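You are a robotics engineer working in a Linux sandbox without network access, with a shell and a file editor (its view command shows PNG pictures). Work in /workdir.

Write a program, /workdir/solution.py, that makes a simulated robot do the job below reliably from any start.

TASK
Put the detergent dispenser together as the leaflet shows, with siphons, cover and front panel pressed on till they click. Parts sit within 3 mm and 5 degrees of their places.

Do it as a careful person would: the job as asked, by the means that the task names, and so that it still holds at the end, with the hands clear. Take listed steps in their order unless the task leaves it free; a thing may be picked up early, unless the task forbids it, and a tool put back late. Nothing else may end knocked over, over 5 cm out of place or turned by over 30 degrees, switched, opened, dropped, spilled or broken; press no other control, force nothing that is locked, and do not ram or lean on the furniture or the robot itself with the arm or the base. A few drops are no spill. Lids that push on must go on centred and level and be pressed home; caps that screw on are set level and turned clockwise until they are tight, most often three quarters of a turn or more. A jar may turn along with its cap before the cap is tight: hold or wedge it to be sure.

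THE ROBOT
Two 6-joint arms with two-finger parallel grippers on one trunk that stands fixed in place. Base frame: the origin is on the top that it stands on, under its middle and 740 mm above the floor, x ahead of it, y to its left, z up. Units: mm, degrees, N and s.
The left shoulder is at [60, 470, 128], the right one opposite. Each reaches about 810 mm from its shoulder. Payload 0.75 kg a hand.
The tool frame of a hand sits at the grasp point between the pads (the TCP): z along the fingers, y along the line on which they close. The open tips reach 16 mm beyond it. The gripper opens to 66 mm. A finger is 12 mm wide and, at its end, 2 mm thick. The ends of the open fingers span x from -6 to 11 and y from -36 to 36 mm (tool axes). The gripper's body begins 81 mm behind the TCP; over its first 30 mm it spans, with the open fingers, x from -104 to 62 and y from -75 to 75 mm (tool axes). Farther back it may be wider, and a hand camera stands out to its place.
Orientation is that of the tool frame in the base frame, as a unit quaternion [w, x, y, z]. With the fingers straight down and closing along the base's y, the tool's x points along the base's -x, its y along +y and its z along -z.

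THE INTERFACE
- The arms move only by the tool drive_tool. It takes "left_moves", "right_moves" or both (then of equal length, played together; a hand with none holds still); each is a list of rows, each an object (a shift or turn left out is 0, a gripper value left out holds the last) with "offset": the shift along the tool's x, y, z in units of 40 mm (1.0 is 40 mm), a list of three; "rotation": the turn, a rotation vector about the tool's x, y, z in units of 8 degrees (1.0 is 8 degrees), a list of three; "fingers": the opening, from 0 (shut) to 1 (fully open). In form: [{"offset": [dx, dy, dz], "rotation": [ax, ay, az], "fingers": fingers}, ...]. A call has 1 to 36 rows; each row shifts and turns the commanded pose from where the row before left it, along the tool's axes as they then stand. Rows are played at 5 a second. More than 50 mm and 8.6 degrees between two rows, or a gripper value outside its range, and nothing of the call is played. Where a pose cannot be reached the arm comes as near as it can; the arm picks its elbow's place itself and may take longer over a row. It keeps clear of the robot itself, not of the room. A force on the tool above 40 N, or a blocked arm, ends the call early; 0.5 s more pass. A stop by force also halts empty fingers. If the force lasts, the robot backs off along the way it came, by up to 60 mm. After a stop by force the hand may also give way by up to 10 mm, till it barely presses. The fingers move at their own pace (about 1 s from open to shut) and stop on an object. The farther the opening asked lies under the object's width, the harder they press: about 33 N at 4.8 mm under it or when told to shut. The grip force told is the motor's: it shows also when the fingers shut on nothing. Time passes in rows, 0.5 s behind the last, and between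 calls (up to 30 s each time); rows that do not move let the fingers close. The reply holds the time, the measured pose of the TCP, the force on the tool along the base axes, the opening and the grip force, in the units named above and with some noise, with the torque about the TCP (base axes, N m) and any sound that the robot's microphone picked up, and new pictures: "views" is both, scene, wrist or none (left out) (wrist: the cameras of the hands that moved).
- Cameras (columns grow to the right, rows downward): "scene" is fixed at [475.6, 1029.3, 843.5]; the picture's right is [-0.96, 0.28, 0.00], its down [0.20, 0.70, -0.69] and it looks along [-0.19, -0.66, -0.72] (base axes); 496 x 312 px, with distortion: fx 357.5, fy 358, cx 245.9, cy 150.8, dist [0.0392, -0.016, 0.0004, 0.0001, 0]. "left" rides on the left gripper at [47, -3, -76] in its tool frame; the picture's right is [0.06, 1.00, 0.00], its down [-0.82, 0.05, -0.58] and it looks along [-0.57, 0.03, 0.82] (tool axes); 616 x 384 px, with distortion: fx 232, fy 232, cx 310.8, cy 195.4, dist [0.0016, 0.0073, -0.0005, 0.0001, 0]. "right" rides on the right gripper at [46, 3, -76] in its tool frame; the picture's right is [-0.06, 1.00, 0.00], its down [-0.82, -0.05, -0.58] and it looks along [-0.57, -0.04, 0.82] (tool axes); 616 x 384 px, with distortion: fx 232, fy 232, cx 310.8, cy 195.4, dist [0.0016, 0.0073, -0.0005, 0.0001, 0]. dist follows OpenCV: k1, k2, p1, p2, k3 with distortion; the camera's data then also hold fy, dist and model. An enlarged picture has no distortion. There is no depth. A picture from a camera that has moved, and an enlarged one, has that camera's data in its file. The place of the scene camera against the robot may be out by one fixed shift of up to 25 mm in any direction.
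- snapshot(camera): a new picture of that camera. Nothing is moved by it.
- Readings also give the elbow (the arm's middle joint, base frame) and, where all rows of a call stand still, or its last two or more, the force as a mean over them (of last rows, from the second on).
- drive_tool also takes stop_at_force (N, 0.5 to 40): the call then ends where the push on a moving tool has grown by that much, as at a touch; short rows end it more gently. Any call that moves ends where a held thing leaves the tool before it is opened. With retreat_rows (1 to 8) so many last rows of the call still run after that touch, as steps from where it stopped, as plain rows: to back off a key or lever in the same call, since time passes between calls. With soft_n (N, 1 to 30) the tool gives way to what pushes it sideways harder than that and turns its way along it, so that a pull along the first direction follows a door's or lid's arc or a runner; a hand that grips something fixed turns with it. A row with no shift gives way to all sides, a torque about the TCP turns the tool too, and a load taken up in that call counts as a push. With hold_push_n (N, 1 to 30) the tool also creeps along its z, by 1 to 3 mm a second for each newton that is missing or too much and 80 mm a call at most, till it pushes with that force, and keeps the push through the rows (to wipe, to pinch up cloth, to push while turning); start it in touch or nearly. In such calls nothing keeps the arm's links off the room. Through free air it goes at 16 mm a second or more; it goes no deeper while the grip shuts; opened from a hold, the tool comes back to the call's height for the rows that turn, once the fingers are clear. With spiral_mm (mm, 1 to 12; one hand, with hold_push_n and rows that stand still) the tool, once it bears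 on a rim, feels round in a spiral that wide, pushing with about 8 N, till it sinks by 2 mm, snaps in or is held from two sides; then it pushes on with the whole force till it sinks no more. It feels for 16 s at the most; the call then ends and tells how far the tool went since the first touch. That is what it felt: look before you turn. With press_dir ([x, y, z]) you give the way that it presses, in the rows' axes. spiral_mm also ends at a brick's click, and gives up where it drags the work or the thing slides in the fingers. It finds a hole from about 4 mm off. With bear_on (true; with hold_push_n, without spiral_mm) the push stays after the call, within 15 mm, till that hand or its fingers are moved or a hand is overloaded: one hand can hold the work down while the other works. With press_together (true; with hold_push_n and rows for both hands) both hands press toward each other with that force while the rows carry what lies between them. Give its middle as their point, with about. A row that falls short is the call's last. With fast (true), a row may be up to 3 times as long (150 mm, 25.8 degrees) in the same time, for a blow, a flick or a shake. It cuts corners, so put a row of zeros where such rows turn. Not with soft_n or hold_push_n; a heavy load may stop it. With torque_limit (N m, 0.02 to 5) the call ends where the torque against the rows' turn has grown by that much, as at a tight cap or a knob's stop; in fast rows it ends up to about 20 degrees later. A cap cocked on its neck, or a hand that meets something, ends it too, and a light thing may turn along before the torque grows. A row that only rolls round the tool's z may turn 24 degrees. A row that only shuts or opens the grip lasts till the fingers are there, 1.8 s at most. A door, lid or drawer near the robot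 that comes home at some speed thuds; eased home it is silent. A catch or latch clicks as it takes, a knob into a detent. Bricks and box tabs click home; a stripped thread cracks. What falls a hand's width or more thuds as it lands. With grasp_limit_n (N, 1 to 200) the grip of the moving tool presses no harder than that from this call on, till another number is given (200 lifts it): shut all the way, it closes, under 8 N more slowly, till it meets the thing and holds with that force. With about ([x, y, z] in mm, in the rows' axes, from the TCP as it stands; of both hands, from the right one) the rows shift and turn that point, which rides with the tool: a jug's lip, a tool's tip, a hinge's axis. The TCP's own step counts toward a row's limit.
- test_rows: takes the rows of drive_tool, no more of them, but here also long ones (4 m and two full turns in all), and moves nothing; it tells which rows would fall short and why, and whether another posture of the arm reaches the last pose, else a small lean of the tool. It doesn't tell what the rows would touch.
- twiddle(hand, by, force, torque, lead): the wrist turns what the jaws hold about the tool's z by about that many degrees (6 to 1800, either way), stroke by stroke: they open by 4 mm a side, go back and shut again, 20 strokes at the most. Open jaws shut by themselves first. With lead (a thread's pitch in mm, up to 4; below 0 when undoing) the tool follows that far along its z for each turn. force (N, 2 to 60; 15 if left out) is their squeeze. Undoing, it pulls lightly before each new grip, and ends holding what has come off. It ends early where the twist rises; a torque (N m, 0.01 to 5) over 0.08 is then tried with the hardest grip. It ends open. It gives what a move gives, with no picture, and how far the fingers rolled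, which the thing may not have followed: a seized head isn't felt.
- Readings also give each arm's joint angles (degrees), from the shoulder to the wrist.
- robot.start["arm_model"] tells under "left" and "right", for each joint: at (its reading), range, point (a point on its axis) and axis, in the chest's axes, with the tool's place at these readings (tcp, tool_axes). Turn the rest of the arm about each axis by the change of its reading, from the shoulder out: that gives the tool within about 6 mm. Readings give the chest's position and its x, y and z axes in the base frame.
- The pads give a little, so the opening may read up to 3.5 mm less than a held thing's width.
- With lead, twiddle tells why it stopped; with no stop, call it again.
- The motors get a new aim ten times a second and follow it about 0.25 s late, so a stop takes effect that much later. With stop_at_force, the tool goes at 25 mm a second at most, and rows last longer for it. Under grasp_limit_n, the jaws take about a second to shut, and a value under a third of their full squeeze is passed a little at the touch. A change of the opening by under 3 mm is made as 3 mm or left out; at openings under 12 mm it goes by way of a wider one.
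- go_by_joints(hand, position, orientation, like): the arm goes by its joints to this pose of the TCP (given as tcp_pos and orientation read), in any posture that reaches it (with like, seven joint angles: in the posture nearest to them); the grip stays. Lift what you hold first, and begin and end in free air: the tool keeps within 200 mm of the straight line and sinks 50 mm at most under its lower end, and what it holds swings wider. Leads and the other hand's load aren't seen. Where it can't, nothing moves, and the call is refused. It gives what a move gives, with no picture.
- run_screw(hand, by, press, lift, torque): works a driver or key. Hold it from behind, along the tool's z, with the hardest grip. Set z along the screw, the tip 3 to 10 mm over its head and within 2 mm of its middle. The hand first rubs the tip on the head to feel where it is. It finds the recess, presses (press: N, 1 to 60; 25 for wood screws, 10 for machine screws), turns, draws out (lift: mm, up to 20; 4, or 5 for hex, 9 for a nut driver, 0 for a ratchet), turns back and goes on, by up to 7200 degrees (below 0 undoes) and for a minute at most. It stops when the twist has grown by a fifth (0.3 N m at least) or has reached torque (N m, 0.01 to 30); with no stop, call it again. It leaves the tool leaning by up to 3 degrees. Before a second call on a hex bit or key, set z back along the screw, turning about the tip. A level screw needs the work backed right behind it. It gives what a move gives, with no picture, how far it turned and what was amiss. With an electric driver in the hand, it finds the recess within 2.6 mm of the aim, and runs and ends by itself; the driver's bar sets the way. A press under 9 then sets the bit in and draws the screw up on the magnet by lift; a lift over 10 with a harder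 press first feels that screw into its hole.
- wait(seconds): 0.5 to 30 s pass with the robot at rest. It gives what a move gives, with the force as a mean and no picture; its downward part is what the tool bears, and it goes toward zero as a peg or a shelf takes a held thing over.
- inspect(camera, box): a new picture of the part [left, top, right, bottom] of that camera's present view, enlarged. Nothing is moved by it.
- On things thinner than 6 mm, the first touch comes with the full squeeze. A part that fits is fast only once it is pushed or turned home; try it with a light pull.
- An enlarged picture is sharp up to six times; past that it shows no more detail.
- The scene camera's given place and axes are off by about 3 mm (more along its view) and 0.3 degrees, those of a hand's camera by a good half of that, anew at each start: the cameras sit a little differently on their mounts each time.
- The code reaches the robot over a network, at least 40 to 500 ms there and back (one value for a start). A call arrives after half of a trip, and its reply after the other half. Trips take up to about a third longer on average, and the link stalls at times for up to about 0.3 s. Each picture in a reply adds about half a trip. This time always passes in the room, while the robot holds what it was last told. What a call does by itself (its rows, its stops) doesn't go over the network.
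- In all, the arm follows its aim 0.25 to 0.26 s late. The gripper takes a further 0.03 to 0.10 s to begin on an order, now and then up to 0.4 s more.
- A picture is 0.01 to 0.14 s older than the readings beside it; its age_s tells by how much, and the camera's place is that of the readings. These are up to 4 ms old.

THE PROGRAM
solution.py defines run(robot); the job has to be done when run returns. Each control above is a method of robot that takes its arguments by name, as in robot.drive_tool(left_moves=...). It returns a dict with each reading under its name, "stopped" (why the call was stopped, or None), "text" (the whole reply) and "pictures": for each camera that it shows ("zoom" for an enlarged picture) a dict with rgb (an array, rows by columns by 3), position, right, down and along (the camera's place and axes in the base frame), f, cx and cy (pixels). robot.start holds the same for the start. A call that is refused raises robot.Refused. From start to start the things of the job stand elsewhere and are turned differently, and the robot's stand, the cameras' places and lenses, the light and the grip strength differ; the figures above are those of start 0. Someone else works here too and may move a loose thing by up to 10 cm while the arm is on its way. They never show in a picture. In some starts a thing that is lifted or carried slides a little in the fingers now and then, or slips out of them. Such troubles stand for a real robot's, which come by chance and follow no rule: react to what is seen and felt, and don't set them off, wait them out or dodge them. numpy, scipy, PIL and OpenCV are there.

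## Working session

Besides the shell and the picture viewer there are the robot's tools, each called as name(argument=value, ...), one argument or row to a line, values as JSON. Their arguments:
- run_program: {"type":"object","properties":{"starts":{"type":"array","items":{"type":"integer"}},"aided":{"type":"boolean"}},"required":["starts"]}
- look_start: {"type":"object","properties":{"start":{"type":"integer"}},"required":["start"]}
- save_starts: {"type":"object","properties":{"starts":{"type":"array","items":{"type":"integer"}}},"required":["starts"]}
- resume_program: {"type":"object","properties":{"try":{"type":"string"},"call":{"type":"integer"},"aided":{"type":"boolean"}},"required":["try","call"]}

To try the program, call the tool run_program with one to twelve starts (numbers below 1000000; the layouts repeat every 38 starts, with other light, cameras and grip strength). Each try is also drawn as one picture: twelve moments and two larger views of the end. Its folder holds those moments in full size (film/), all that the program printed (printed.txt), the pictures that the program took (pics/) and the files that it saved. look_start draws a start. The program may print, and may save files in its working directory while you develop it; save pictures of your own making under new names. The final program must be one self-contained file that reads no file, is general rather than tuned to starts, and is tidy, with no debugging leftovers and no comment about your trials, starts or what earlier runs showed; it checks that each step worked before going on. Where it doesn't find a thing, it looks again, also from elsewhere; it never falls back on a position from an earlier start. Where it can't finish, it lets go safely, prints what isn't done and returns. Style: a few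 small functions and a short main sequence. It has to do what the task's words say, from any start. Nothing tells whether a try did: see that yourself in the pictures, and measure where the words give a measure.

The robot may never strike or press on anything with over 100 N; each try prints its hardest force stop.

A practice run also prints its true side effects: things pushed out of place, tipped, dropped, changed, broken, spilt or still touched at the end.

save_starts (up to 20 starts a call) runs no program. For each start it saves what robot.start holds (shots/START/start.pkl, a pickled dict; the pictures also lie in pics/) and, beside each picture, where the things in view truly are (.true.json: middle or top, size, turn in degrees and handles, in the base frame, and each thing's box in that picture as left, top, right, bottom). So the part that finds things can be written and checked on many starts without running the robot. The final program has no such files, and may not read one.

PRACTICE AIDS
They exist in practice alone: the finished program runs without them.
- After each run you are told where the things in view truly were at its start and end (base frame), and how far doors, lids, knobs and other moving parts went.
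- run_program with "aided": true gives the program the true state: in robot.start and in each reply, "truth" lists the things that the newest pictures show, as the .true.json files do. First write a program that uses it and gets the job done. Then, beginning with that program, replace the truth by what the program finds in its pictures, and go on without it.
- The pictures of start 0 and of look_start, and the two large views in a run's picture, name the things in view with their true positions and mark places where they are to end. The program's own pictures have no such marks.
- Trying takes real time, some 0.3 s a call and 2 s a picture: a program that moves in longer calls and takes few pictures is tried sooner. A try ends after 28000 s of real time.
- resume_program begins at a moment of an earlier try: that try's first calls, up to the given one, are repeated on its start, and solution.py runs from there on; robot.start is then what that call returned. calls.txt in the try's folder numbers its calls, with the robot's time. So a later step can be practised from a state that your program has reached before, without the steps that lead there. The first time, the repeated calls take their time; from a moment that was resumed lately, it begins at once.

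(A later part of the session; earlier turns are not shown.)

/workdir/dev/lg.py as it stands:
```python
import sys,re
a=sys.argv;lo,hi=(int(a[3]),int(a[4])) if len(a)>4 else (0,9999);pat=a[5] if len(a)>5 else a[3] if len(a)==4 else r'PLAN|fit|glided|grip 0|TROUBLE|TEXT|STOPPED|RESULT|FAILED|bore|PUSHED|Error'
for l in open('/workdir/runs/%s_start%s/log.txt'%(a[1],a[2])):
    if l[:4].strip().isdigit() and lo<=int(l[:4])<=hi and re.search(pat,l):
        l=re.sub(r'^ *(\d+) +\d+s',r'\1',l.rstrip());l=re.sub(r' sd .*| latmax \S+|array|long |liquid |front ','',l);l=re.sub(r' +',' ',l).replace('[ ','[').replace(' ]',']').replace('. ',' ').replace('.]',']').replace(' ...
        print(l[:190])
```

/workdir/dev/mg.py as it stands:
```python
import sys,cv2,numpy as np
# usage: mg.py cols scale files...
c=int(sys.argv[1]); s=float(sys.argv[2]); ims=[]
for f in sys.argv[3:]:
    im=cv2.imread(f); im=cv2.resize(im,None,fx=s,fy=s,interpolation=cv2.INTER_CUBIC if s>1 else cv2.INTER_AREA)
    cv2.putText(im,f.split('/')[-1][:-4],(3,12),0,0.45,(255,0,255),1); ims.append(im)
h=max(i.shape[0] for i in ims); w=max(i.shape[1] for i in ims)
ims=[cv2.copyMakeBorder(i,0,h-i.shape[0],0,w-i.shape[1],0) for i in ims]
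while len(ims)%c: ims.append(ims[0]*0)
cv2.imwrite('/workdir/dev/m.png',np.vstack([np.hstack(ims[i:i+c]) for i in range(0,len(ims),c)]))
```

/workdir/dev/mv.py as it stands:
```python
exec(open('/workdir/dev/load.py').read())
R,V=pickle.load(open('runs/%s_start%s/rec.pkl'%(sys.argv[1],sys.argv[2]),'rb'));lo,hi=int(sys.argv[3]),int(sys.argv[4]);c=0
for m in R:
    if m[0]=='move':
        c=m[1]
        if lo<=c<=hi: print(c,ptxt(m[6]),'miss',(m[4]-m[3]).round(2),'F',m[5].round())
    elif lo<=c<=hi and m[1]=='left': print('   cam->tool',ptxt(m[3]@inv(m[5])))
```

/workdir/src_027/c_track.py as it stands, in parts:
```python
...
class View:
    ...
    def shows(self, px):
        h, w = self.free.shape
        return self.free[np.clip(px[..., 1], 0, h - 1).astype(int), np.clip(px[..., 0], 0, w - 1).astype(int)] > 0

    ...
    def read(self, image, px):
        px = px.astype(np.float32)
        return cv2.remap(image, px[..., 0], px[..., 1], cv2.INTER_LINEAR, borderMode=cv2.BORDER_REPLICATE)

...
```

View /workdir/runs/028_start350/film.png

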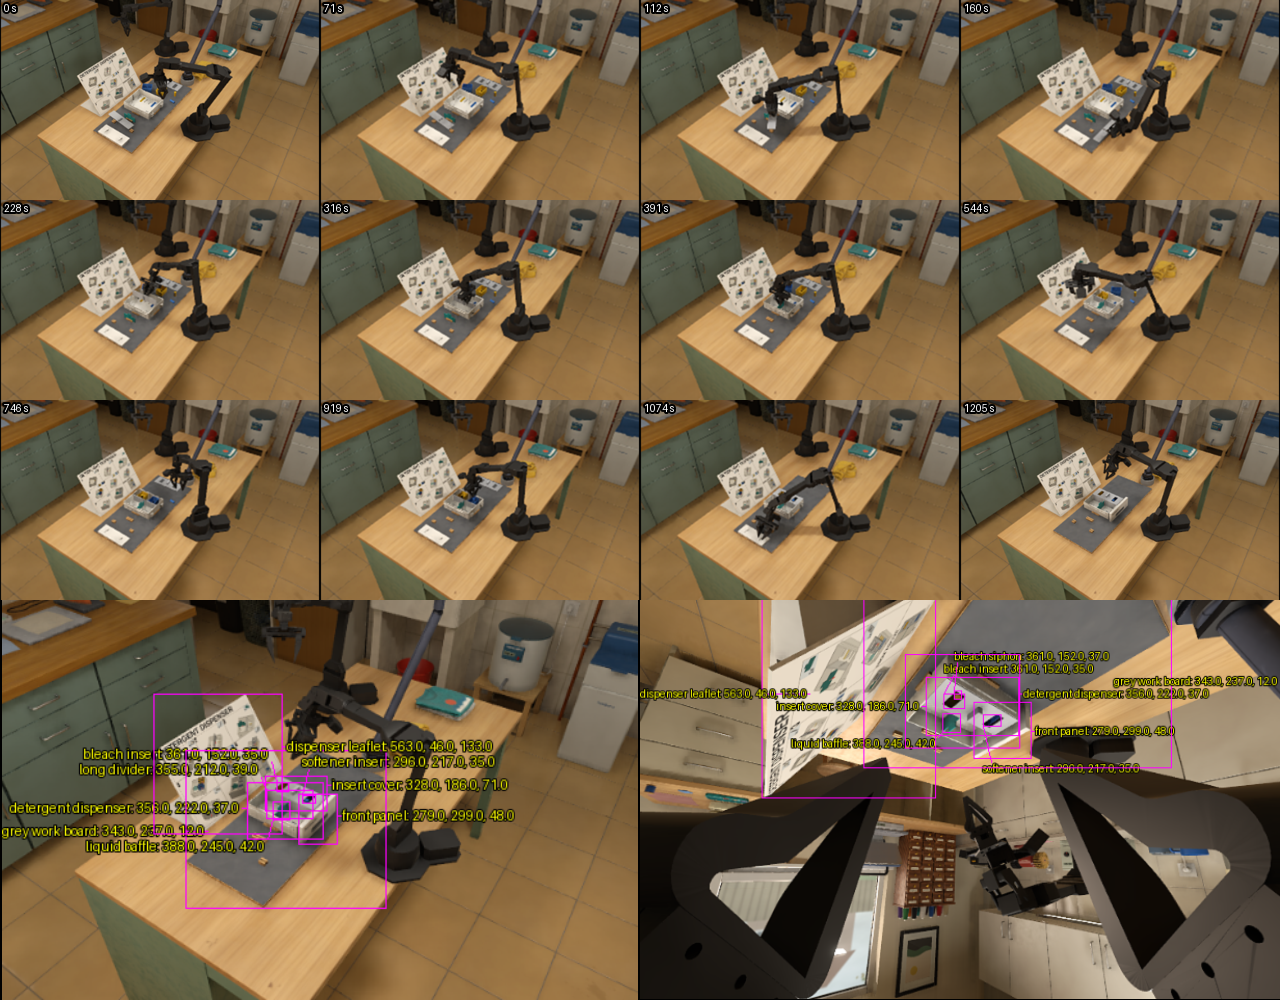

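```bash
cd /workdir && cp -r src src_028 && for d in runs/02[0-8]_*; do n=$(grep -c . $d/printed.txt); echo "$d: $(grep -v 'put together' $d/printed.txt | grep -E 'looking again|Not done' | cut -c1-110 | tr '\n' '|' | cut -c1-330)"; done
```

```text
runs/020_start20: softener insert: the softener insert isn't where it was expected; looking again|
runs/020_start31: cover: the part slipped out of the fingers; looking again|
runs/020_start34: long divider: the part slipped out of the fingers; looking again|long divider: there is no clear way for the hand; looking again|Not done: long divider, liquid baffle, bleach insert, softener insert, bleach siphon, softener siphon, cover, |
runs/020_start39: liquid baffle: the liquid baffle isn't where it was expected; looking again|
runs/021_start33: softener insert: the softener insert isn't where it was expected; looking again|softener insert: the softener insert isn't where it was expected; looking again|softener insert: the softener insert isn't where it was expected; looking again|softener insert: the softener insert isn't where it was expected; looking again|softener i
runs/021_start34: long divider: the long divider does not go in; looking again|softener insert: the softener insert isn't where it was expected; looking again|bleach siphon: the bleach siphon isn't where it was expected; looking again|
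runs/021_start39: long divider: the fingers met something before the long divider; looking again|Not done: long divider, liquid baffle, bleach insert, softener insert, bleach siphon, softener siphon, cover, |
runs/021_start8: softener siphon: the softener siphon isn't where it was expected; looking again|
runs/022_start33: 
runs/022_start39: softener siphon: there is no clear way for the hand; looking again|softener siphon: there is no clear way for the hand; looking again|softener siphon: there is no clear way for the hand; looking again|softener siphon: there is no clear way for the hand; looking again|softener siphon: there is no clear way for the hand; looking a
runs/022_start40: 
runs/022_start43: 
runs/022_start45: 
runs/022_start48: front panel: the part slipped out of the fingers; looking again|
runs/022_start51: liquid baffle: the liquid baffle isn't where it was expected; looking again|
runs/022_start62: liquid baffle: the liquid baffle does not go in; looking again|
runs/023_start47: bleach siphon: the bleach siphon isn't where it was expected; looking again|front panel: the front panel does not go in; looking again|
runs/023_start49: 
runs/023_start50: 
runs/023_start52: 
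runs/023_start58: softener siphon: the softener siphon isn't where it was expected; looking again|
runs/023_start63: 
runs/023_start65: Not done: long divider, liquid baffle, bleach insert, softener insert, bleach siphon, softener siphon, cover, |
runs/023_start77: 
runs/024_start200: front panel: the part slipped out of the fingers; looking again|
runs/024_start203: softener siphon: the softener siphon isn't where it was expected; looking again|
runs/024_start205: softener insert: the softener insert isn't where it was expected; looking again|
runs/024_start211: 
runs/024_start214: front panel: the part slipped out of the fingers; looking again|
runs/024_start217: long divider: the long divider does not go in; looking again|cover: the cover isn't where it was expected; looking again|
runs/024_start220: 
runs/024_start226: 
runs/025_start211: 
runs/025_start232: 
runs/025_start234: 
runs/025_start237: 
runs/025_start244: 
runs/025_start246: 
runs/025_start247: 
runs/025_start250: 
runs/025_start256: 
runs/025_start257: 
runs/025_start260: 
runs/025_start263: 
runs/026_start205: 
runs/026_start211: 
runs/026_start217: 
runs/026_start234: softener insert: the softener insert does not go in; looking again|softener insert: the softener insert isn't where it was expected; looking again|softener insert: the hand does not get to where it is sent; looking again|softener insert: the softener insert lies where it can't be gripped; looking again|softener insert: the softe
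runs/026_start244: 
runs/026_start246: long divider: the hand does not get to where it is sent; looking again|long divider: there is no clear way for the hand; looking again|long divider: there is no clear way for the hand; looking again|long divider: there is no clear way for the hand; looking again|long divider: there is no clear way for the hand; looking again|lon
runs/026_start260: bleach siphon: the bleach siphon isn't where it was expected; looking again|front panel: the front panel does not go in; looking again|
runs/026_start263: 
runs/027_start234: 
runs/027_start246: 
runs/027_start260: 
runs/027_start301: 
runs/027_start314: long divider: the part slipped out of the fingers; looking again|
runs/027_start317: 
runs/027_start329: cover: the cover isn't where it was expected; looking again|front panel: the part slipped out of the fingers; looking again|
runs/027_start335: 
runs/028_start340: 
runs/028_start341: 
runs/028_start343: 
runs/028_start344: 
runs/028_start346: 
runs/028_start350: softener insert: the softener insert isn't where it was expected; looking again|
runs/028_start352: 
runs/028_start355: 
```

```bash
cd /workdir && for r in "020 31" "020 34" "022 48" "024 200" "024 214" "027 314" "027 329"; do set -- $r; echo "== $r"; n=$(python3 dev/lg.py $1 $2 0 9999 'TROUBLE|slipped' 2>/dev/null | grep slipped | head -1 | cut -d' ' -f1); echo call $n; grep -n -i -B3 "left the tool" runs/$1_start$2/calls.txt | cut -c1-200 | head -8; python3 dev/mv.py $1 $2 $((n-5)) $((n+1)) 2>&1 | grep -v 'cam->' | cut -c1-70; done
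```

```text
== 020 31
call 471
466 [295.   -5.7  60.2] [-179.9   -0.2  179.7] miss [ 0.09  0.22 -0.12
467 [295.5  -6.   52.3] [-179.8    0.1  179.2] miss [-0.01 -0.24  0.38
468 [294.8  -6.5  42.8] [-179.7   -0.4  179.9] miss [ 0.05  0.22 -0.08
469 [295.8  -5.2  40. ] [-179.7   -0.3  179.6] miss [ 0.01  0.2  -0.48
== 020 34
call 100
95 [26.8 -2.4 89. ] [-178.8  -35.9  178. ] miss [-0.07  0.15 -0.31  0.
96 [26.7 -2.5 85.5] [-178.9  -35.8  178. ] miss [-0.06 -0.02 -0.17  0.
97 [27.3 -3.4 79.6] [-178.7  -35.5  178. ] miss [-0.03  0.04  0.01 -0.
98 [27.  -3.8 75. ] [-178.9  -35.6  178.3] miss [-0.01  0.14  0.04  0.
99 [26.6 -3.9 72.6] [-179.1  -35.8  178.4] miss [-0.02  0.   -0.05  0.
== 022 48
call 460
Traceback (most recent call last):
  File "/workdir/dev/mv.py", line 2, in <module>
    R,V=pickle.load(open('runs/%s_start%s/rec.pkl'%(sys.argv[1],sys.ar
                    ~~~~^^^^^^^^^^^^^^^^^^^^^^^^^^^^^^^^^^^^^^^^^^^^^^
FileNotFoundError: [Errno 2] No such file or directory: 'runs/022_star
== 024 200
call 489
484 [-104.5 -137.5   99.3] [ -15.    -1.9 -179. ] miss [ 0.1   0.18 -0
485 [-103.8 -138.    91.2] [ -15.1   -1.7 -178.8] miss [ 0.1  -0.08  0
486 [-103.3 -137.9   83.3] [ -15.1   -1.8 -179.1] miss [-0.01  0.08 -0
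487 [-103.5 -137.9   76.8] [ -15.    -1.9 -179.1] miss [ 0.1   0.21 -0
== 024 214
call 484
479 [-326.7  -71.    48.1] [-170.5    0.4  179.9] miss [ 0.05  0.19 -0
480 [-326.5  -70.9   45. ] [-170.5    0.3  179.9] miss [ 0.    0.03 -0
481 [-326.8  -70.8   41.6] [-170.5    0.3  179.9] miss [ 0.03  0.04 -0
482 [-326.9  -70.7   41.6] [-170.5    0.3  179.9] miss [ 0.02  0.03 -0
== 027 314
call 52
47 [-178.5   46.    37.9] [ 174.4    6.  -175.6] miss [ 0.1   0.11 -0.
48 [-178.3   46.    37.7] [ 174.4    5.7 -175.5] miss [-0.03  0.   -0.
== 027 329
call 534
529 [-378.8  -54.7   46.9] [ -14.7   -9.  -177.2] miss [ 0.02  0.07  0
530 [-378.2  -53.8   46.3] [ -14.8   -8.8 -177.3] miss [-0.09 -0.01 -0
531 [-377.   -54.6   43.8] [ -15.    -9.  -177.3] miss [-0.08 -0.08  0
532 [-376.1  -55.5   36.9] [ -14.9   -9.1 -177.3] miss [-0.01 -0.03  0grep: runs/022_start48/calls.txt: No such file or directory
```

```bash
cd /workdir && for r in "020 31 471" "022 48 460" "024 200 489" "024 214 484" "027 314 52" "027 329 534"; do set -- $r; echo "== $r"; python3 dev/lg.py $1 $2 $(($3-3)) $(($3+25)) 'slipped|found|recogn|plan|picked' 2>/dev/null | cut -c1-220 | head -8; grep -E "^ *$3\b" runs/$1_start$2/calls.txt | cut -c1-300; done
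```

```text
== 020 31 471
471 TROUBLE the part slipped out of the fingers
481 recognise hints [] ['panel']
487 recognise hints [] ['panel']
494 recognise hints [] []
471 780.5 s drive_tool
== 022 48 460
460 TROUBLE the part slipped out of the fingers
469 recognise hints [] []
== 024 200 489
489 TROUBLE the part slipped out of the fingers
498 recognise hints [] []
489 932.1 s drive_tool
== 024 214 484
484 TROUBLE the part slipped out of the fingers
494 recognise hints [] []
484 893.0 s drive_tool
== 027 314 52
52 TROUBLE the part slipped out of the fingers
61 recognise hints [[-153 -5 40]
69 recognise hints [[-153 -5 40]] ['baffle', 'panel']
76 recognise hints [] ['panel']
52 174.1 s drive_tool
== 027 329 534
534 TROUBLE the part slipped out of the fingers
543 recognise hints [[-358 -5 26]
550 recognise hints [[-358 -5 26]] ['panel']
556 recognise hints [] []
534 1025.8 s drive_toolgrep: runs/022_start48/calls.txt: No such file or directory
```

```bash
cd /workdir && for r in "020 31 471" "024 200 489" "024 214 484" "027 314 52" "027 329 534"; do set -- $r; echo "== $r"; python3 dev/lg.py $1 $2 $(($3-16)) $(($3+40)) 'fit ' 2>/dev/null | cut -c1-200 | head -4;  grep -E "^ *($(($3-1))|$3|$(($3+1)))\b" runs/$1_start$2/calls.txt | cut -c1-300; done
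```

```text
== 020 31 471
459 fit softener siphon m0.57 n133 [46.7 -46.3 19.7] [-149.8 0.1 0.9] step [0.5 -1.7 0.1 -1.1 -0.4 -0]
459 fit softener siphon m0.57 n133 [46.7 -46.3 19.7] [-150 0.1 0.9] step [0.5 -0.1 0.3 -0.7 -0.5 -0]
463 fit cover m0.75 n692 [295.8 -6.1 12.4] [-179.8 0 -0.4] step [0.2 -0.5 -0.5 0.1 0.3 0.2]
498 fit cover m0.76 n689 [290 -0.9 12.3] [5.3 -0.3 0.2] step [-0.3 0.2 -0.9 0 -0.1 0.1]
470 777.4 s drive_tool
471 780.5 s drive_tool
472 782.0 s drive_tool
== 024 200 489
477 fit panel m0.57 n631 [-104.2 -145.6 11.4] [164.8 -0.2 -0.9] step [0.3 -1.8 -0.7 0 -0.4 -0.2] err 
481 fit panel m0.76 n297 [-102.3 -145.2 13.1] [165 1.9 -1] step [1.9 0.5 1.7 -0.5 -2 0.2] err 
502 fit panel m0.73 n294 [-104.2 -145.7 13.9] [165.1 -2 -0.8] step [-0.8 3.9 1.8 3.2 1.6 -0.3] err 
512 fit panel m0.55 n578 [-3.4 -116.4 53.2] [-0.3 1.9 -0.2] step [-1.9 -1.7 -9.1 -0.5 1.8 -0] err 
488 928.6 s drive_tool
489 932.1 s drive_tool
490 933.7 s drive_tool
== 024 214 484
468 fit cover m0.60 n1283 [45.8 0.4 58.9] [179.9 0.1 -0.1] step [-0.4 -0.9 -0.4 -0.4 -0.2 -0.1] err 
468 fit cover m0.60 n1283 [45.8 0.4 58.9] [179.9 0.1 -0.1] step [-0.2 0.4 0.6 0.1 -0.1 -0.1] err 
472 fit panel m0.71 n569 [-294.9 -10.3 27.6] [-80.6 0.1 90.3] step [0.4 -0.1 0.9 0.2 -1.3 0.2] err 
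472 fit panel m0.57 n610 [-366 -22 27.1] [99.4 -0.1 89.5] step [0.3 -0.3 -0.9 0.2 -1.6 0.2] err 
483 890.5 s drive_tool
484 893.0 s drive_tool
485 894.9 s drive_tool
== 027 314 52
38 fit divider m0.72 n508 [-204.9 46.9 19.3] [84 4.5 84.1] step [0 0.6 -0.2 0.3 0.7 -0] err 
38 fit divider m0.71 n511 [-157.3 42.3 24.2] [-96 -4.5 96] step [0 0.6 -0.8 0.3 0.6 0] err 
88 fit divider m0.73 n562 [-181.2 -114.6 18.6] [-4.4 -0.2 89.4] step [-0.7 0.3 -1.1 0.3 -0.4 -0.3] err 
88 fit divider m0.69 n578 [-184.9 -162.4 19.1] [175.6 0.2 90.6] step [-1 0.3 -1.4 0.3 -0.4 -0.3] err 
51 169.3 s drive_tool
52 174.1 s drive_tool
53 175.6 s drive_tool
== 027 329 534
520 fit panel m0.61 n626 [-321.6 -11.9 32.5] [-104.5 2.7 99] step [0 -0.2 -0.3 -0.1 0.3 0.2] err 
520 fit panel m0.54 n445 [-390.2 6.6 20.9] [75.5 -2.5 80.5] step [0 -0.2 -0.3 -0.5 -0.1 0.1] err 
560 fit panel m0.71 n572 [-323.6 -14.5 32] [-107 2.6 99] step [0.6 1.2 -0.4 -0.5 -0.7 -0.1] err 
560 fit panel m0.56 n618 [-391.5 6.8 20.5] [73.1 -2.6 80.7] step [0.8 1.2 -1.6 -0.6 -1 -0.1] err 
533 1023.3 s drive_tool
534 1025.8 s drive_tool
535 1027.3 s drive_tool
```

```bash
cd /workdir && python3 - <<'E'
p='src/a_geom.py'
s=open(p).read()
doc='''"""Puts the detergent dispenser together as the leaflet shows.

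The left hand works and the right hand's camera watches from the side. The tray, the parts and the hands themselves
are located by fitting the things' shapes to the edges in the pictures. Each part is picked up (and turned or stood up
first where it has fallen), lined up over its place, lowered by feel, pressed till it clicks if it has a catch, and
looked at again before the next one is fetched."""

'''
open(p,'w').write(doc+s)
E
python3 dev/build.py dev && python3 dev/mock.py 0 | tail -2
```

```text
1271 lines
0 The dispenser is put together.
    ld21* lb0* bi1* si0* bs60* ss9 ss41* cc0* fp26 fp0* 270 calls 8s
```

run_program(
  starts=[380,383,385,387,389,391,392,394],
)

```text
start 380: the program ran to its end; ended at 1293 s after 573 calls; force stops 0; side effects: none; picture: runs/029_start380/film.png
truly, at the start (base frame, mm): long divider middle [516.0, 382.0, 35.0], turned -45.0 degrees; liquid baffle middle [467.0, 332.0, 38.0], turned -45.0 degrees; softener insert middle [272.0, 46.0, 31.0], turned -153.0 degrees; bleach insert middle [219.0, 106.0, 31.0], turned -135.0 degrees; softener siphon middle [153.0, 197.0, 19.0], turned -58.0 degrees; bleach siphon middle [131.0, 152.0, 29.0], turned -135.0 degrees; insert cover middle [148.0, 14.0, 24.0], turned -135.0 degrees; front panel middle [611.0, 490.0, 24.0], turned -103.0 degrees; detergent dispenser middle [356.0, 224.0, 37.0], turned -135.0 degrees; grey work board middle [343.0, 237.0, 12.0], turned -135.0 degrees; dispenser leaflet middle [524.0, 41.0, 133.0], turned -135.0 degrees
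truly, at the end (base frame, mm): long divider middle [356.0, 212.0, 39.0], turned -45.0 degrees; liquid baffle middle [388.0, 244.0, 42.0], turned -134.0 degrees; softener insert middle [298.0, 216.0, 35.0], turned 45.0 degrees; bleach insert middle [361.0, 153.0, 35.0], turned 45.0 degrees; bleach siphon middle [361.0, 153.0, 37.0], turned -113.0 degrees; insert cover middle [329.0, 185.0, 71.0], turned 45.0 degrees; front panel middle [408.0, 400.0, 25.0], turned -48.0 degrees; detergent dispenser middle [356.0, 222.0, 37.0], turned -135.0 degrees; grey work board middle [343.0, 237.0, 12.0], turned -135.0 degrees; dispenser leaflet middle [524.0, 41.0, 133.0], turned -135.0 degrees
front panel: the part slipped out of the fingers; looking again
Not done: front panel

start 383: the program ran to its end; ended at 922 s after 508 calls; force stops 0; side effects: none; picture: runs/029_start383/film.png
truly, at the start (base frame, mm): long divider middle [516.0, 382.0, 35.0], turned -45.0 degrees; liquid baffle middle [467.0, 332.0, 38.0], turned -45.0 degrees; softener insert middle [288.0, 19.0, 31.0], turned -115.0 degrees; bleach insert middle [219.0, 106.0, 31.0], turned -135.0 degrees; softener siphon middle [173.0, 194.0, 29.0], turned -135.0 degrees; bleach siphon middle [131.0, 152.0, 29.0], turned -135.0 degrees; insert cover middle [148.0, 14.0, 24.0], turned -135.0 degrees; front panel middle [583.0, 467.0, 25.0], turned 124.0 degrees; detergent dispenser middle [356.0, 224.0, 37.0], turned -135.0 degrees; grey work board middle [343.0, 237.0, 12.0], turned -135.0 degrees
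truly, at the end (base frame, mm): long divider middle [355.0, 212.0, 39.0], turned -45.0 degrees; liquid baffle middle [388.0, 244.0, 42.0], turned -135.0 degrees; softener insert middle [296.0, 216.0, 35.0], turned -135.0 degrees; bleach insert middle [359.0, 153.0, 35.0], turned 45.0 degrees; softener siphon middle [296.0, 216.0, 37.0], turned 143.0 degrees; bleach siphon middle [359.0, 153.0, 37.0], turned -13.0 degrees; insert cover middle [329.0, 185.0, 71.0], turned 45.0 degrees; front panel middle [279.0, 299.0, 48.0], turned -135.0 degrees; detergent dispenser middle [356.0, 222.0, 37.0], turned -135.0 degrees; grey work board middle [343.0, 237.0, 12.0], turned -135.0 degrees; dispenser leaflet middle [547.0, 44.0, 133.0], turned -133.0 degrees
The dispenser is put together.

start 385: the program ran to its end; ended at 825 s after 466 calls; force stops 0; side effects: none; picture: runs/029_start385/film.png
truly, at the start (base frame, mm): long divider middle [516.0, 382.0, 35.0], turned -45.0 degrees; liquid baffle middle [467.0, 332.0, 38.0], turned -45.0 degrees; softener insert middle [276.0, 22.0, 31.0], turned 168.0 degrees; bleach insert middle [219.0, 106.0, 31.0], turned -135.0 degrees; softener siphon middle [182.0, 184.0, 19.0], turned -143.0 degrees; bleach siphon middle [131.0, 152.0, 29.0], turned -135.0 degrees; insert cover middle [148.0, 14.0, 24.0], turned -135.0 degrees; front panel middle [568.0, 434.0, 47.0], turned 135.0 degrees; detergent dispenser middle [356.0, 224.0, 37.0], turned -135.0 degrees; grey work board middle [343.0, 237.0, 12.0], turned -135.0 degrees
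truly, at the end (base frame, mm): long divider middle [355.0, 212.0, 39.0], turned -45.0 degrees; liquid baffle middle [388.0, 245.0, 42.0], turned -135.0 degrees; softener insert middle [297.0, 216.0, 35.0], turned 45.0 degrees; bleach insert middle [361.0, 153.0, 35.0], turned 45.0 degrees; softener siphon middle [297.0, 216.0, 37.0], turned 145.0 degrees; bleach siphon middle [361.0, 153.0, 37.0], turned -135.0 degrees; insert cover middle [329.0, 186.0, 71.0], turned 45.0 degrees; front panel middle [279.0, 299.0, 48.0], turned -135.0 degrees; detergent dispenser middle [356.0, 223.0, 37.0], turned -135.0 degrees; grey work board middle [343.0, 237.0, 12.0], turned -135.0 degrees; dispenser leaflet middle [529.0, 32.0, 133.0], turned -132.0 degrees
The dispenser is put together.

start 387: the program ran to its end; ended at 2121 s after 913 calls; force stops 0; side effects: none; picture: runs/029_start387/film.png
truly, at the start (base frame, mm): long divider middle [516.0, 382.0, 35.0], turned -45.0 degrees; liquid baffle middle [467.0, 332.0, 38.0], turned -45.0 degrees; softener insert middle [283.0, 42.0, 31.0], turned -135.0 degrees; bleach insert middle [214.0, 116.0, 31.0], turned -168.0 degrees; softener siphon middle [184.0, 180.0, 19.0], turned -91.0 degrees; bleach siphon middle [152.0, 153.0, 19.0], turned 77.0 degrees; insert cover middle [148.0, 14.0, 24.0], turned -135.0 degrees; front panel middle [584.0, 475.0, 25.0], turned 130.0 degrees; detergent dispenser middle [356.0, 224.0, 37.0], turned -135.0 degrees; grey work board middle [343.0, 237.0, 12.0], turned -135.0 degrees
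truly, at the end (base frame, mm): long divider middle [356.0, 213.0, 39.0], turned -45.0 degrees; liquid baffle middle [388.0, 245.0, 42.0], turned -135.0 degrees; softener insert middle [297.0, 217.0, 35.0], turned 45.0 degrees; bleach insert middle [361.0, 153.0, 35.0], turned -135.0 degrees; softener siphon middle [266.0, 170.0, 19.0], turned 35.0 degrees; bleach siphon middle [361.0, 153.0, 37.0], turned -167.0 degrees; insert cover middle [149.0, 14.0, 24.0], turned -135.0 degrees; front panel middle [584.0, 475.0, 25.0], turned 130.0 degrees; detergent dispenser middle [357.0, 223.0, 37.0], turned -135.0 degrees; grey work board middle [343.0, 237.0, 12.0], turned -135.0 degrees; dispenser leaflet middle [520.0, 10.0, 133.0], turned -136.0 degrees
softener siphon: the softener siphon isn't where it was expected; looking again
softener siphon: the softener siphon lies where it can't be gripped; looking again
softener siphon: the softener siphon lies where it can't be gripped; looking again
softener siphon: the softener siphon lies where it can't be gripped; looking again
softener siphon: the softener siphon lies where it can't be gripped; looking again
softener siphon: the softener siphon lies where it can't be gripped; looking again
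softener siphon: the softener siphon lies where it can't be gripped; looking again
softener siphon: the softener siphon lies where it can't be gripped; looking again
softener siphon: the softener siphon lies where it can't be gripped; looking again
softener siphon: the softener siphon lies where it can't be gripped; looking again
softener siphon: the softener siphon lies where it can't be gripped; looking again
softener siphon: the softener siphon lies where it can't be gripped; looking again
softener siphon: the softener siphon lies where it can't be gripped; looking again
softener siphon: the softener siphon lies where it can't be gripped; looking again
softener siphon: the softener siphon lies where it can't be gripped; looking again
softener siphon: the softener siphon lies where it can't be gripped; looking again
Not done: softener siphon, cover, front panel

start 389: the program ran to its end; ended at 854 s after 469 calls; force stops 0; side effects: none; picture: runs/029_start389/film.png
truly, at the start (base frame, mm): long divider middle [516.0, 382.0, 35.0], turned -45.0 degrees; liquid baffle middle [467.0, 332.0, 38.0], turned -45.0 degrees; softener insert middle [283.0, 42.0, 31.0], turned -135.0 degrees; bleach insert middle [215.0, 150.0, 31.0], turned -103.0 degrees; softener siphon middle [173.0, 194.0, 29.0], turned -135.0 degrees; bleach siphon middle [131.0, 152.0, 29.0], turned -135.0 degrees; insert cover middle [148.0, 14.0, 24.0], turned -135.0 degrees; front panel middle [568.0, 434.0, 47.0], turned 135.0 degrees; detergent dispenser middle [356.0, 224.0, 37.0], turned -135.0 degrees; grey work board middle [343.0, 237.0, 12.0], turned -135.0 degrees
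truly, at the end (base frame, mm): long divider middle [355.0, 212.0, 39.0], turned -45.0 degrees; liquid baffle middle [388.0, 245.0, 42.0], turned -135.0 degrees; softener insert middle [296.0, 217.0, 35.0], turned -135.0 degrees; bleach insert middle [360.0, 153.0, 35.0], turned 45.0 degrees; softener siphon middle [296.0, 217.0, 37.0], turned -64.0 degrees; bleach siphon middle [360.0, 153.0, 37.0], turned 159.0 degrees; insert cover middle [329.0, 186.0, 71.0], turned -135.0 degrees; front panel middle [280.0, 300.0, 48.0], turned -135.0 degrees; detergent dispenser middle [357.0, 223.0, 37.0], turned -135.0 degrees; grey work board middle [343.0, 237.0, 12.0], turned -135.0 degrees; dispenser leaflet middle [558.0, 72.0, 133.0], turned -133.0 degrees
softener insert: the softener insert isn't where it was expected; looking again
The dispenser is put together.

start 391: the program ran to its end; ended at 873 s after 532 calls; force stops 0; side effects: none; picture: runs/029_start391/film.png
truly, at the start (base frame, mm): long divider middle [516.0, 382.0, 35.0], turned -45.0 degrees; liquid baffle middle [467.0, 332.0, 38.0], turned -45.0 degrees; softener insert middle [319.0, 57.0, 31.0], turned 135.0 degrees; bleach insert middle [219.0, 106.0, 31.0], turned -135.0 degrees; softener siphon middle [180.0, 178.0, 19.0], turned -88.0 degrees; bleach siphon middle [131.0, 152.0, 29.0], turned -135.0 degrees; insert cover middle [148.0, 14.0, 24.0], turned -135.0 degrees; front panel middle [560.0, 420.0, 25.0], turned -54.0 degrees; detergent dispenser middle [356.0, 224.0, 37.0], turned -135.0 degrees; grey work board middle [343.0, 237.0, 12.0], turned -135.0 degrees; dispenser leaflet middle [541.0, 65.0, 133.0], turned -135.0 degrees
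truly, at the end (base frame, mm): long divider middle [355.0, 212.0, 39.0], turned -45.0 degrees; liquid baffle middle [388.0, 245.0, 42.0], turned -135.0 degrees; softener insert middle [297.0, 216.0, 35.0], turned -135.0 degrees; bleach insert middle [360.0, 153.0, 35.0], turned 45.0 degrees; bleach siphon middle [360.0, 153.0, 37.0], turned -157.0 degrees; insert cover middle [329.0, 186.0, 71.0], turned 45.0 degrees; front panel middle [279.0, 300.0, 48.0], turned -135.0 degrees; detergent dispenser middle [357.0, 223.0, 37.0], turned -135.0 degrees; grey work board middle [343.0, 237.0, 12.0], turned -135.0 degrees; dispenser leaflet middle [541.0, 65.0, 133.0], turned -135.0 degrees
The dispenser is put together.

start 392: the program ran to its end; ended at 1271 s after 577 calls; force stops 0; side effects: none; picture: runs/029_start392/film.png
truly, at the start (base frame, mm): long divider middle [516.0, 382.0, 35.0], turned -45.0 degrees; liquid baffle middle [467.0, 332.0, 38.0], turned -45.0 degrees; softener insert middle [309.0, 47.0, 31.0], turned 135.0 degrees; bleach insert middle [207.0, 84.0, 31.0], turned -39.0 degrees; softener siphon middle [173.0, 194.0, 29.0], turned -135.0 degrees; bleach siphon middle [153.0, 150.0, 19.0], turned -45.0 degrees; insert cover middle [148.0, 14.0, 24.0], turned -135.0 degrees; front panel middle [579.0, 458.0, 25.0], turned -58.0 degrees; detergent dispenser middle [356.0, 224.0, 37.0], turned -135.0 degrees; grey work board middle [343.0, 237.0, 12.0], turned -135.0 degrees
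truly, at the end (base frame, mm): long divider middle [356.0, 212.0, 39.0], turned -45.0 degrees; liquid baffle middle [389.0, 245.0, 42.0], turned -135.0 degrees; softener insert middle [298.0, 217.0, 35.0], turned -135.0 degrees; bleach insert middle [362.0, 152.0, 35.0], turned 45.0 degrees; bleach siphon middle [362.0, 152.0, 37.0], turned -112.0 degrees; insert cover middle [329.0, 186.0, 71.0], turned 45.0 degrees; front panel middle [280.0, 300.0, 48.0], turned -135.0 degrees; detergent dispenser middle [357.0, 223.0, 37.0], turned -135.0 degrees; grey work board middle [343.0, 237.0, 12.0], turned -135.0 degrees; dispenser leaflet middle [572.0, 69.0, 133.0], turned -136.0 degrees
softener insert: the softener insert isn't where it was expected; looking again
The dispenser is put together.

start 394: the program ran to its end; ended at 760 s after 470 calls; force stops 0; side effects: none; picture: runs/029_start394/film.png
truly, at the start (base frame, mm): long divider middle [516.0, 382.0, 35.0], turned -45.0 degrees; liquid baffle middle [467.0, 332.0, 38.0], turned -45.0 degrees; softener insert middle [283.0, 42.0, 31.0], turned -135.0 degrees; bleach insert middle [227.0, 131.0, 31.0], turned -27.0 degrees; softener siphon middle [173.0, 194.0, 29.0], turned -135.0 degrees; bleach siphon middle [131.0, 152.0, 29.0], turned -135.0 degrees; insert cover middle [148.0, 14.0, 24.0], turned -135.0 degrees; front panel middle [591.0, 464.0, 25.0], turned -23.0 degrees; detergent dispenser middle [356.0, 224.0, 37.0], turned -135.0 degrees; grey work board middle [343.0, 237.0, 12.0], turned -135.0 degrees; dispenser leaflet middle [526.0, 48.0, 133.0], turned -135.0 degrees
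truly, at the end (base frame, mm): long divider middle [356.0, 213.0, 39.0], turned -45.0 degrees; liquid baffle middle [388.0, 245.0, 42.0], turned -135.0 degrees; softener insert middle [297.0, 217.0, 35.0], turned 45.0 degrees; bleach insert middle [360.0, 154.0, 35.0], turned 45.0 degrees; softener siphon middle [297.0, 217.0, 37.0], turned 10.0 degrees; bleach siphon middle [360.0, 154.0, 37.0], turned -137.0 degrees; insert cover middle [329.0, 186.0, 71.0], turned 45.0 degrees; front panel middle [280.0, 300.0, 48.0], turned -135.0 degrees; detergent dispenser middle [357.0, 223.0, 37.0], turned -135.0 degrees; grey work board middle [343.0, 237.0, 12.0], turned -135.0 degrees; dispenser leaflet middle [526.0, 48.0, 133.0], turned -135.0 degrees
The dispenser is put together.
```

```bash
cd /workdir && n=$(python3 dev/lg.py 029 380 0 9999 'TROUBLE' | head -1 | cut -d' ' -f1); python3 dev/lg.py 029 380 $((n-12)) 9999 '.' | cut -c1-170 | head -70; ls runs/029_start380 | grep search | tail -32 | tr '\n' ' '
```

```text
457 locate l m0.56 n1029 [-0.7 -0.2 1.8 -0.9 0.4 0]
458 fit panel m0.71 n282 [-144.4 -112.2 15.1] [134.6 2.7 -0.5] step [0.4 -2.5 4.5 -2.2 -1.7 -0.4] err 
458 fit panel m0.55 n286 [-134.9 -104.3 14] [-45.5 0 -2.2] step [-1.2 -5.6 3.1 -2.2 2.1 -0.4] err 
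463 settled [-0.12 -0.18 0.42 -0.11 -0.08 0.14]
466 glided left -0.0 off [-0.7 0.7 -0.1 0.2 0.1 -0.1] w26.0 14.7:4 7.3:4 -0.0:4
467 grip 0 -> 15.2
468 STOPPED stopped in row 26 (left hand): the held thing left the tool; the commanded pose is now the measured one
468 TROUBLE the part slipped out of the fingers
473 locate l m0.55 n999 [-3.5 -1.9 -0.5 0.5 -0.5 -0.2]
476 locate l m0.52 n981 [1.9 -0.7 -0.1 0.1 0.3 -0]
477 recognise hints [] ['panel']
480 locate l m0.62 n999 [0.3 -2.7 1.6 0.5 -0.4 -0.1]
483 locate l m0.66 n750 [-4.2 0.9 -1.6 -0.2 -0.5 -0.1]
484 recognise hints [] ['panel']
486 locate l m0.51 n834 [0.6 1.4 0.3 0 0.1 0.3]
489 locate l m0.54 n743 [-0.8 1.9 -0.5 -0.2 -0.1 -0.2]
490 recognise hints [] ['panel']
492 locate l m0.47 n650 [-1 1.3 -1.2 0 -0.1 -0]
495 locate l m0.52 n696 [2.7 -1.8 4.7 0.3 0.4 0.1]
496 recognise hints [] ['panel']
498 locate l m0.56 n1007 [-1.2 0.7 -1.6 0 -0.3 0.1]
502 locate l m0.58 n865 [2.5 -0.1 1.6 0.2 0.2 -0]
503 recognise hints [] ['panel']
505 locate l m0.72 n851 [-1.1 2.8 0.2 -0.3 -0.1 -0.1]
509 locate l m0.57 n618 [0.7 -2.5 -1.2 0.3 -0.2 -0.3]
510 recognise hints [] ['panel']
513 locate l m0.60 n736 [1.7 -1.4 -0.8 -0.1 0.2 -0.2]
517 locate l m0.53 n879 [2.2 -2.5 -1 0.5 0.3 0.1]
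518 recognise hints [] ['panel']
521 locate l m0.49 n743 [-0.3 -1.5 3.6 -0.1 0.3 0.3]
524 locate l m0.52 n868 [1.1 2.8 -1.4 -0.4 0 -0.1]
525 recognise hints [] ['panel']
528 locate l m0.59 n708 [-0.9 -3.2 -0.4 0.1 -0.4 -0.5]
531 locate l m0.65 n730 [4.9 0.1 0.1 0.1 0.7 0.5]
532 recognise hints [] ['panel']
534 locate l m0.68 n192 [-0.5 1.8 0.6 0 -0.4 0.1]
537 locate l m0.73 n181 [0.4 3.8 -1.1 -0.7 0 -0]
538 recognise hints [] ['panel']
542 locate l m0.62 n189 [-3 2.1 -3 -0.5 -0.5 0.3]
545 locate l m0.67 n181 [-3.6 4.7 0.2 -0.8 -0.4 -0.1]
546 recognise hints [] ['panel']
550 locate l m0.62 n878 [-5.8 -9 10.6 1.6 -1 -0.7]
555 locate l m0.57 n624 [-1.5 1.4 0.7 -0.3 0 0.2]
556 recognise hints [] ['panel']
561 locate l m0.53 n1094 [-2.2 2.5 -1.3 -0.4 -0.3 -0.2]
564 locate l m0.60 n1036 [1.7 -2.9 -0.6 0.3 0.2 0.1]
565 recognise hints [] ['panel']
568 locate l m0.53 n802 [1.3 -1.6 3.6 0.2 0.4 0.1]
571 locate l m0.51 n936 [0 0.2 -1.5 -0.1 -0.1 0]
572 recognise hints [] ['panel']
572 FOUND panel -- truth None
572 RESULT panel False False None
573 end 341 MB
v0017_search_0.jpg v0017_search_1.jpg v0017_search_2.jpg v0017_search_3.jpg v0572_search_0.jpg v0572_search_1.jpg v0572_search_10.jpg v0572_search_11.jpg v0572_search_12.jpg v0572_search_13.jpg v0572_search_14.jpg v0572_search_15.jpg v0572_search_16.jpg v0572_search_17.jpg v0572_search_18.jpg v0572_search_19.jpg v0572_search_2.jpg v0572_search_20.jpg v0572_search_21.jpg v0572_search_22.jpg v0572_search_23.jpg v0572_search_24.jpg v0572_search_25.jpg v0572_search_26.jpg v0572_search_27.jpg v0572_search_3.jpg v0572_search_4.jpg v0572_search_5.jpg v0572_search_6.jpg v0572_search_7.jpg v0572_search_8.jpg v0572_search_9.jpg 
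```

```bash
cd /workdir && n=$(python3 dev/lg.py 029 387 0 9999 'TROUBLE' | head -1 | cut -d' ' -f1); python3 dev/lg.py 029 387 $((n-45)) $((n+40)) '.' | grep -v 'locate' | cut -c1-170 | head -50; cat dev/hooks.py | head -80
```

```text
349 glided left 5.8 off [0.2 0.8 5.8 0.4 0.1 0.1] w14.8 15.1:3 11.1:3 7.4:3 5.6:8 5.5:10 5.5:13 5.8:3
358 TEXT heard: snap
359 glided left 8.6 off [0.3 1.4 8.6 0.6 -0.2 0.2] w14.8 9.5:11 9.5:12 9.5:12 9.3:15 9.2:15 8.6:16 8.6:3
366 fit bleach siphon m0.69 n151 [46.3 46.6 20.3] [-149.8 0.5 0.4] step [0 0.2 0.3 -0.7 -0.4 -0] err 
366 fit bleach siphon m0.69 n151 [46.3 46.6 20.3] [-150 0.5 0.4] step [0.4 0.6 0.9 -0.1 -0.6 -0] err 
366 RESULT bleach siphon True [0 0 0 0 0 0] True None
371 fit softener siphon m0.58 n80 [156.2 -76.6 20.1] [3 0 84.5] step [4 4.6 0.9 3 0.2 -0.1] err 
371 bore 0 0.089
377 fit softener siphon m0.66 n92 [154.9 -78 19.6] [2.9 0 90.6] step [-1.3 -1.4 -0.5 6.1 0.3 -0.1] err 
377 bore 35 0.298
377 PLAN softener siphon grip 8 [155.1 -83.3 30] [-87.1 -36.4 -180] to [74 -132.1 11.4] [-135 0 0] False q [-59 29 96 -11 93 -15] [-92 2 150 67 61 -148]
382 fit softener siphon m0.01 n92 [156.7 -113.7 19.4] [-176.8 0 89.9] step [0.1 -0.7 0.2 -0.5 0 0.3] err 
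382 TROUBLE the softener siphon isn't where it was expected
391 recognise hints [] ['cover', 'panel']
399 recognise hints [] ['panel']
407 recognise hints [] []
407 FOUND softener siphon [99.2 -50 19.3] [170.4 -0.5 87.6] mid [102.1 -32.8 20] truth None
407 FOUND cover [296 -5.7 12.8] [0 -0.2 0.3] mid [296 -5.8 25.3] truth None
407 FOUND panel [-303.3 -26.7 27.1] [-95.3 0.3 89.2] mid [-339.1 -23.3 26.1] truth None
414 fit softener siphon m0.61 n184 [98.7 -50.5 19.7] [169.5 -0.5 89.6] step [-0.5 -0.5 0.5 -1.9 0.4 -0.9] err 
414 bore 0 0.291
422 fit softener siphon m0.66 n184 [99.1 -50.9 19.8] [169.6 -0.5 91] step [0.4 -0.4 0.1 -1.4 0.3 0.1] err 
422 bore 35 0.046
422 TROUBLE the softener siphon lies where it can't be gripped
import pickle,time,sys,traceback,copy
np.set_printoptions(precision=2,suppress=True,linewidth=200)
LOG=open('log.txt','w');REC=[];T0=time.time();CALLS=[0];TRUTH={}
def say(*a): print('%4d %3.0fs'%(CALLS[0],time.time()-T0),*a,file=LOG,flush=True)
def ptxt(T): return '%s %s'%(T[:3,3].round(1),Rotation.from_matrix(T[:3,:3]).as_euler('ZYX',degrees=True).round(1))
def wrap(cls,name,after=None,before=None):
    f=getattr(cls,name) if not isinstance(cls,dict) else cls[name]
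    def g(*a,**k):
        if before: before(*a,**k)
        r=f(*a,**k)
        if after: after(r,*a,**k)
        return r
    if isinstance(cls,dict): cls[name]=g
    else: setattr(cls,name,g)
class Spy:
    def __init__(s,rb): s.rb=rb;s.start=rb.start;s.Refused=rb.Refused
    def __getattr__(s,n):
        def g(**k):
            r=getattr(s.rb,n)(**k);CALLS[0]+=1
            if r.get('stopped'): say('STOPPED',r['stopped'][:150])
            tail=r['text'].split('chest axes')[-1].split('\n')[1:] if n!='inspect' else []
            tail=[t for t in tail if not t.startswith(('stops so far','stopped','truth'))]
            if tail: say('TEXT',' | '.join(tail)[:250])
            for t in r.get('truth') or []: TRUTH[t['name']]=t
            return r
        return g
def shot(views,placed,tag):
    ims=[]
    for v in views:
        im=v.rgb[...,::-1].copy();im[v.free==0]=(im[v.free==0]*0.75+np.array([50,0,25])).astype(np.uint8)
        for i,(s,T) in enumerate(placed):
            p,t,*b=v.visible_edges(s,T,placed[:i]+placed[i+1:],450)
            for x,y in np.rint(v.project(p)).astype(int):
                if 0<=y<im.shape[0] and 0<=x<im.shape[1]: im[y,x]=(0,0,255) if i==0 else (255,0,255)
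        cv2.putText(im,'%d %s'%(CALLS[0],tag),(3,14),0,.45,(0,255,0),1);ims.append(im)
    for k,im in enumerate(ims): cv2.imwrite('v%04d_%s_%d.jpg'%(CALLS[0],tag.split()[0],k),im,[1,92])
_loc=Sight.locate
def locate(self,arm,views,starts=200):
    c=arm.camera();q=arm.q.copy();ok=_loc(self,arm,views,starts);f=LASTFIT[0]
    say('locate',arm.hand[0],ok*'' or ('' if ok else 'FAILED'),'m%.2f n%d'%(f.match,f.seen),between(c,arm.camera()).round(1))
    for v in views: VIEWS[v.idx]['camera']=v.camera
    if ok: REC.append(('cam',arm.hand,q,arm.camera(),f.covariance,arm.mount))
    if not ok or starts>200 or CALLS[0]<4: shot(views,self.things(),'locate %.2f'%f.match)
    return ok
Sight.locate=locate
LASTFIT=[None];FITS=[];SHAPES=[TRAY,BOARD,DIVIDER,BAFFLE,INSERT,SIPHON,COVER,PANEL]
wrap(Fit,'__init__',lambda r,s,*a,**k:LASTFIT.__setitem__(0,s))
def after_fit(f,views,part,guess,spread,others,*a,**k):
    if sys._getframe(2).f_code.co_name in('recognise','stray_edges'): return
    if k.get('starts')==60:
        WIDE.append((f.score,f.pose,views,others));return
    say(' fit',part.name,'m%.2f n%d'%(f.match,f.seen),ptxt(f.pose),'step',between(guess,f.pose).round(1),'err',terr(part,f.pose),'sd %.2f %.2f'%(f.doubt[:3].max(),f.doubt[3:].max()))
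    FITS.append((CALLS[0],part.name,[v.idx for v in views],guess,spread,[([x.boxes is s.boxes for x in SHAPES].index(True),T) for s,T in others],dict(k,**dict(zip(['loose'],a))),f.pose,f.match,truthW(None,NAMES.get(part.name,part.name))))
    shot(views,[(part.shape,f.pose)]+list(others),'fit %s %.2f'%(part.name,f.match))
wrap(globals(),'fit_part',after_fit)
WIDE=[]
def after_hold(r,s):
    if WIDE:
        b=max(WIDE,key=lambda w:w[0]);took=b[1] is s.carried.pose
        if took: say(' fit WIDE taken %.2f'%b[0],ptxt(b[1]),'hold',between(np.eye(4),s.hold@s.carried.grips[s.grip]).round(1));shot(b[2],[(s.carried.shape,b[1])]+list(b[3]),'wide')
    WIDE.clear()
wrap(Worker,'measure_hold',after_hold,lambda s:WIDE.clear())
def terr(part,T):
    t=truthW(None,NAMES.get(part.name,part.name));p=apply(T,part.shape.corners)
    return '' if t is None else (apply(T,part.middle)-t[0]).round(1)
def after_rec(r,parts,views,newest):
    say('  recognise hints',np.round(r),[p.name for p in parts if p.pose is None])
    SCANS.extend(newest)
    for v in newest: VIEWS[v.idx]['survey']=True
SCANS=[]
wrap(globals(),'recognise',after_rec)
NAMES={'cover':'insert cover'}
def after_search(r,self,*a):
    for p in self.parts:
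        if not p.done:
            t=truthW(self.arm,NAMES.get(p.name,p.name))
            say('FOUND',p.name,'--' if p.pose is None else '%s mid %s'%(ptxt(p.pose),apply(p.pose,p.middle).round(1)),'truth',t)
    shot(SCANS,[(p.shape,p.pose) for p in self.parts if p.pose is not None],'search');SCANS.clear();dump()
wrap(Sight,'search',after_search)
def after_view(v,s,arm,*a,**k):
```

```bash
cd /workdir && python3 dev/mg.py 2 1.0 runs/029_start380/v0572_search_{0,1,4,5}.jpg && cp dev/m.png dev/m2.png && python3 dev/mg.py 2 1.0 runs/029_start387/v0414_fit_0.jpg runs/029_start387/v0414_fit_1.jpg runs/029_start387/v0407_search_0.jpg runs/029_start387/v0407_search_1.jpg; sed -n 80,140p dev/hooks.py | cut -c1-260
```

```text
def after_view(v,s,arm,*a,**k):
    v.idx=len(VIEWS);VIEWS.append(dict(jpg=cv2.imencode('.png',v.rgb)[1],f=v.f,cx=v.centre[0],cy=v.centre[1],camera=v.camera,free=np.packbits(v.free),call=CALLS[0],hand=arm.hand,width=arm.width,mount=arm.mount,survey=False))
wrap(Sight,'view',after_view)
def dump(): pickle.dump((REC,VIEWS),open('rec.pkl','wb'));pickle.dump(FITS,open('fits.pkl','wb'))
VIEWS=[]
wrap(Arm,'settle',lambda r,s,T,*a,**k:say('  settled',between(T,s.tool)))
GL=[None,0]
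def after_glide(r,s,T,w,*a,**k):
    tr=[m for m in REC[GL[1]:] if m[0]=='move']
    def lat(m):
        d=(m[6]-T)[:3,3];return d-(d@w)*w
    say('  glided left %.1f'%r,'off',between(T,s.tool).round(1),'w%.1f'%s.width,'latmax %.1f'%max([norm(lat(m)) for m in tr]+[0]),' '.join('%.1f:%.0f'%((T-m[6])[:3,3]@w,-m[5]@w) for m in tr[-7:]))
wrap(Arm,'glide',after_glide,lambda s,*a,**k:GL.__setitem__(slice(0,2),[s.tool,len(REC)]))
def truthW(arm,name):
    t=TRUTH.get(name)
    return None if t is None else (apply(pose((0,-25,0))@inv(pose(TRUTH['grey work board']['centre'][:2]+[0])@turn('z',TRUTH['grey work board']['yaw'])),t['centre']).round(1),t['yaw'],t['tilt'],t['foot_top_z'])
wrap(Arm,'grip',lambda r,s,o:o or say('  grip',o,'->',s.width))
def after_follow(r,s,path,*a,**k): REC.append(('move',CALLS[0],s.hand,np.array(path[-1]),s.q.copy(),s.force.copy(),s.tool,s.width,s.aim.copy()))
wrap(Arm,'follow',after_follow)
wrap(Terrain,'plan',lambda r,s,arm,part,*a,**k:say('PLAN',part.name,'grip',r[0],ptxt(part.pose@part.grips[r[0]]),'to',ptxt(r[1]),r[2],'q',arm.joints(part.pose@part.grips[r[0]]).round(0),arm.joints(r[1]@part.grips[r[0]]).round(0)))
wrap(Worker,'install',lambda r,s,p:say('RESULT',p.name,r,'' if p.pose is None else p.miss(p.pose),p.clicked,truthW(s.arm,NAMES.get(p.name,p.name))))
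wrap(Worker,'enter',lambda r,*a:r or say('  PUSHED: not entered'))
wrap(globals(),'bore_contrast',lambda r,v,p,z:say('  bore',z,'%.3f'%r))
wrap(Trouble,'__init__',lambda r,s,*a:say('TROUBLE',*a))
def guarded(f):
    def g(robot):
        try: f(Spy(robot))
        except Exception: say(traceback.format_exc());print(traceback.format_exc()[-600:])
        finally:
            dump();say('end',__import__('resource').getrusage(0).ru_maxrss//1024,'MB')
    return g
if 'run' in globals(): run=guarded(run)
```

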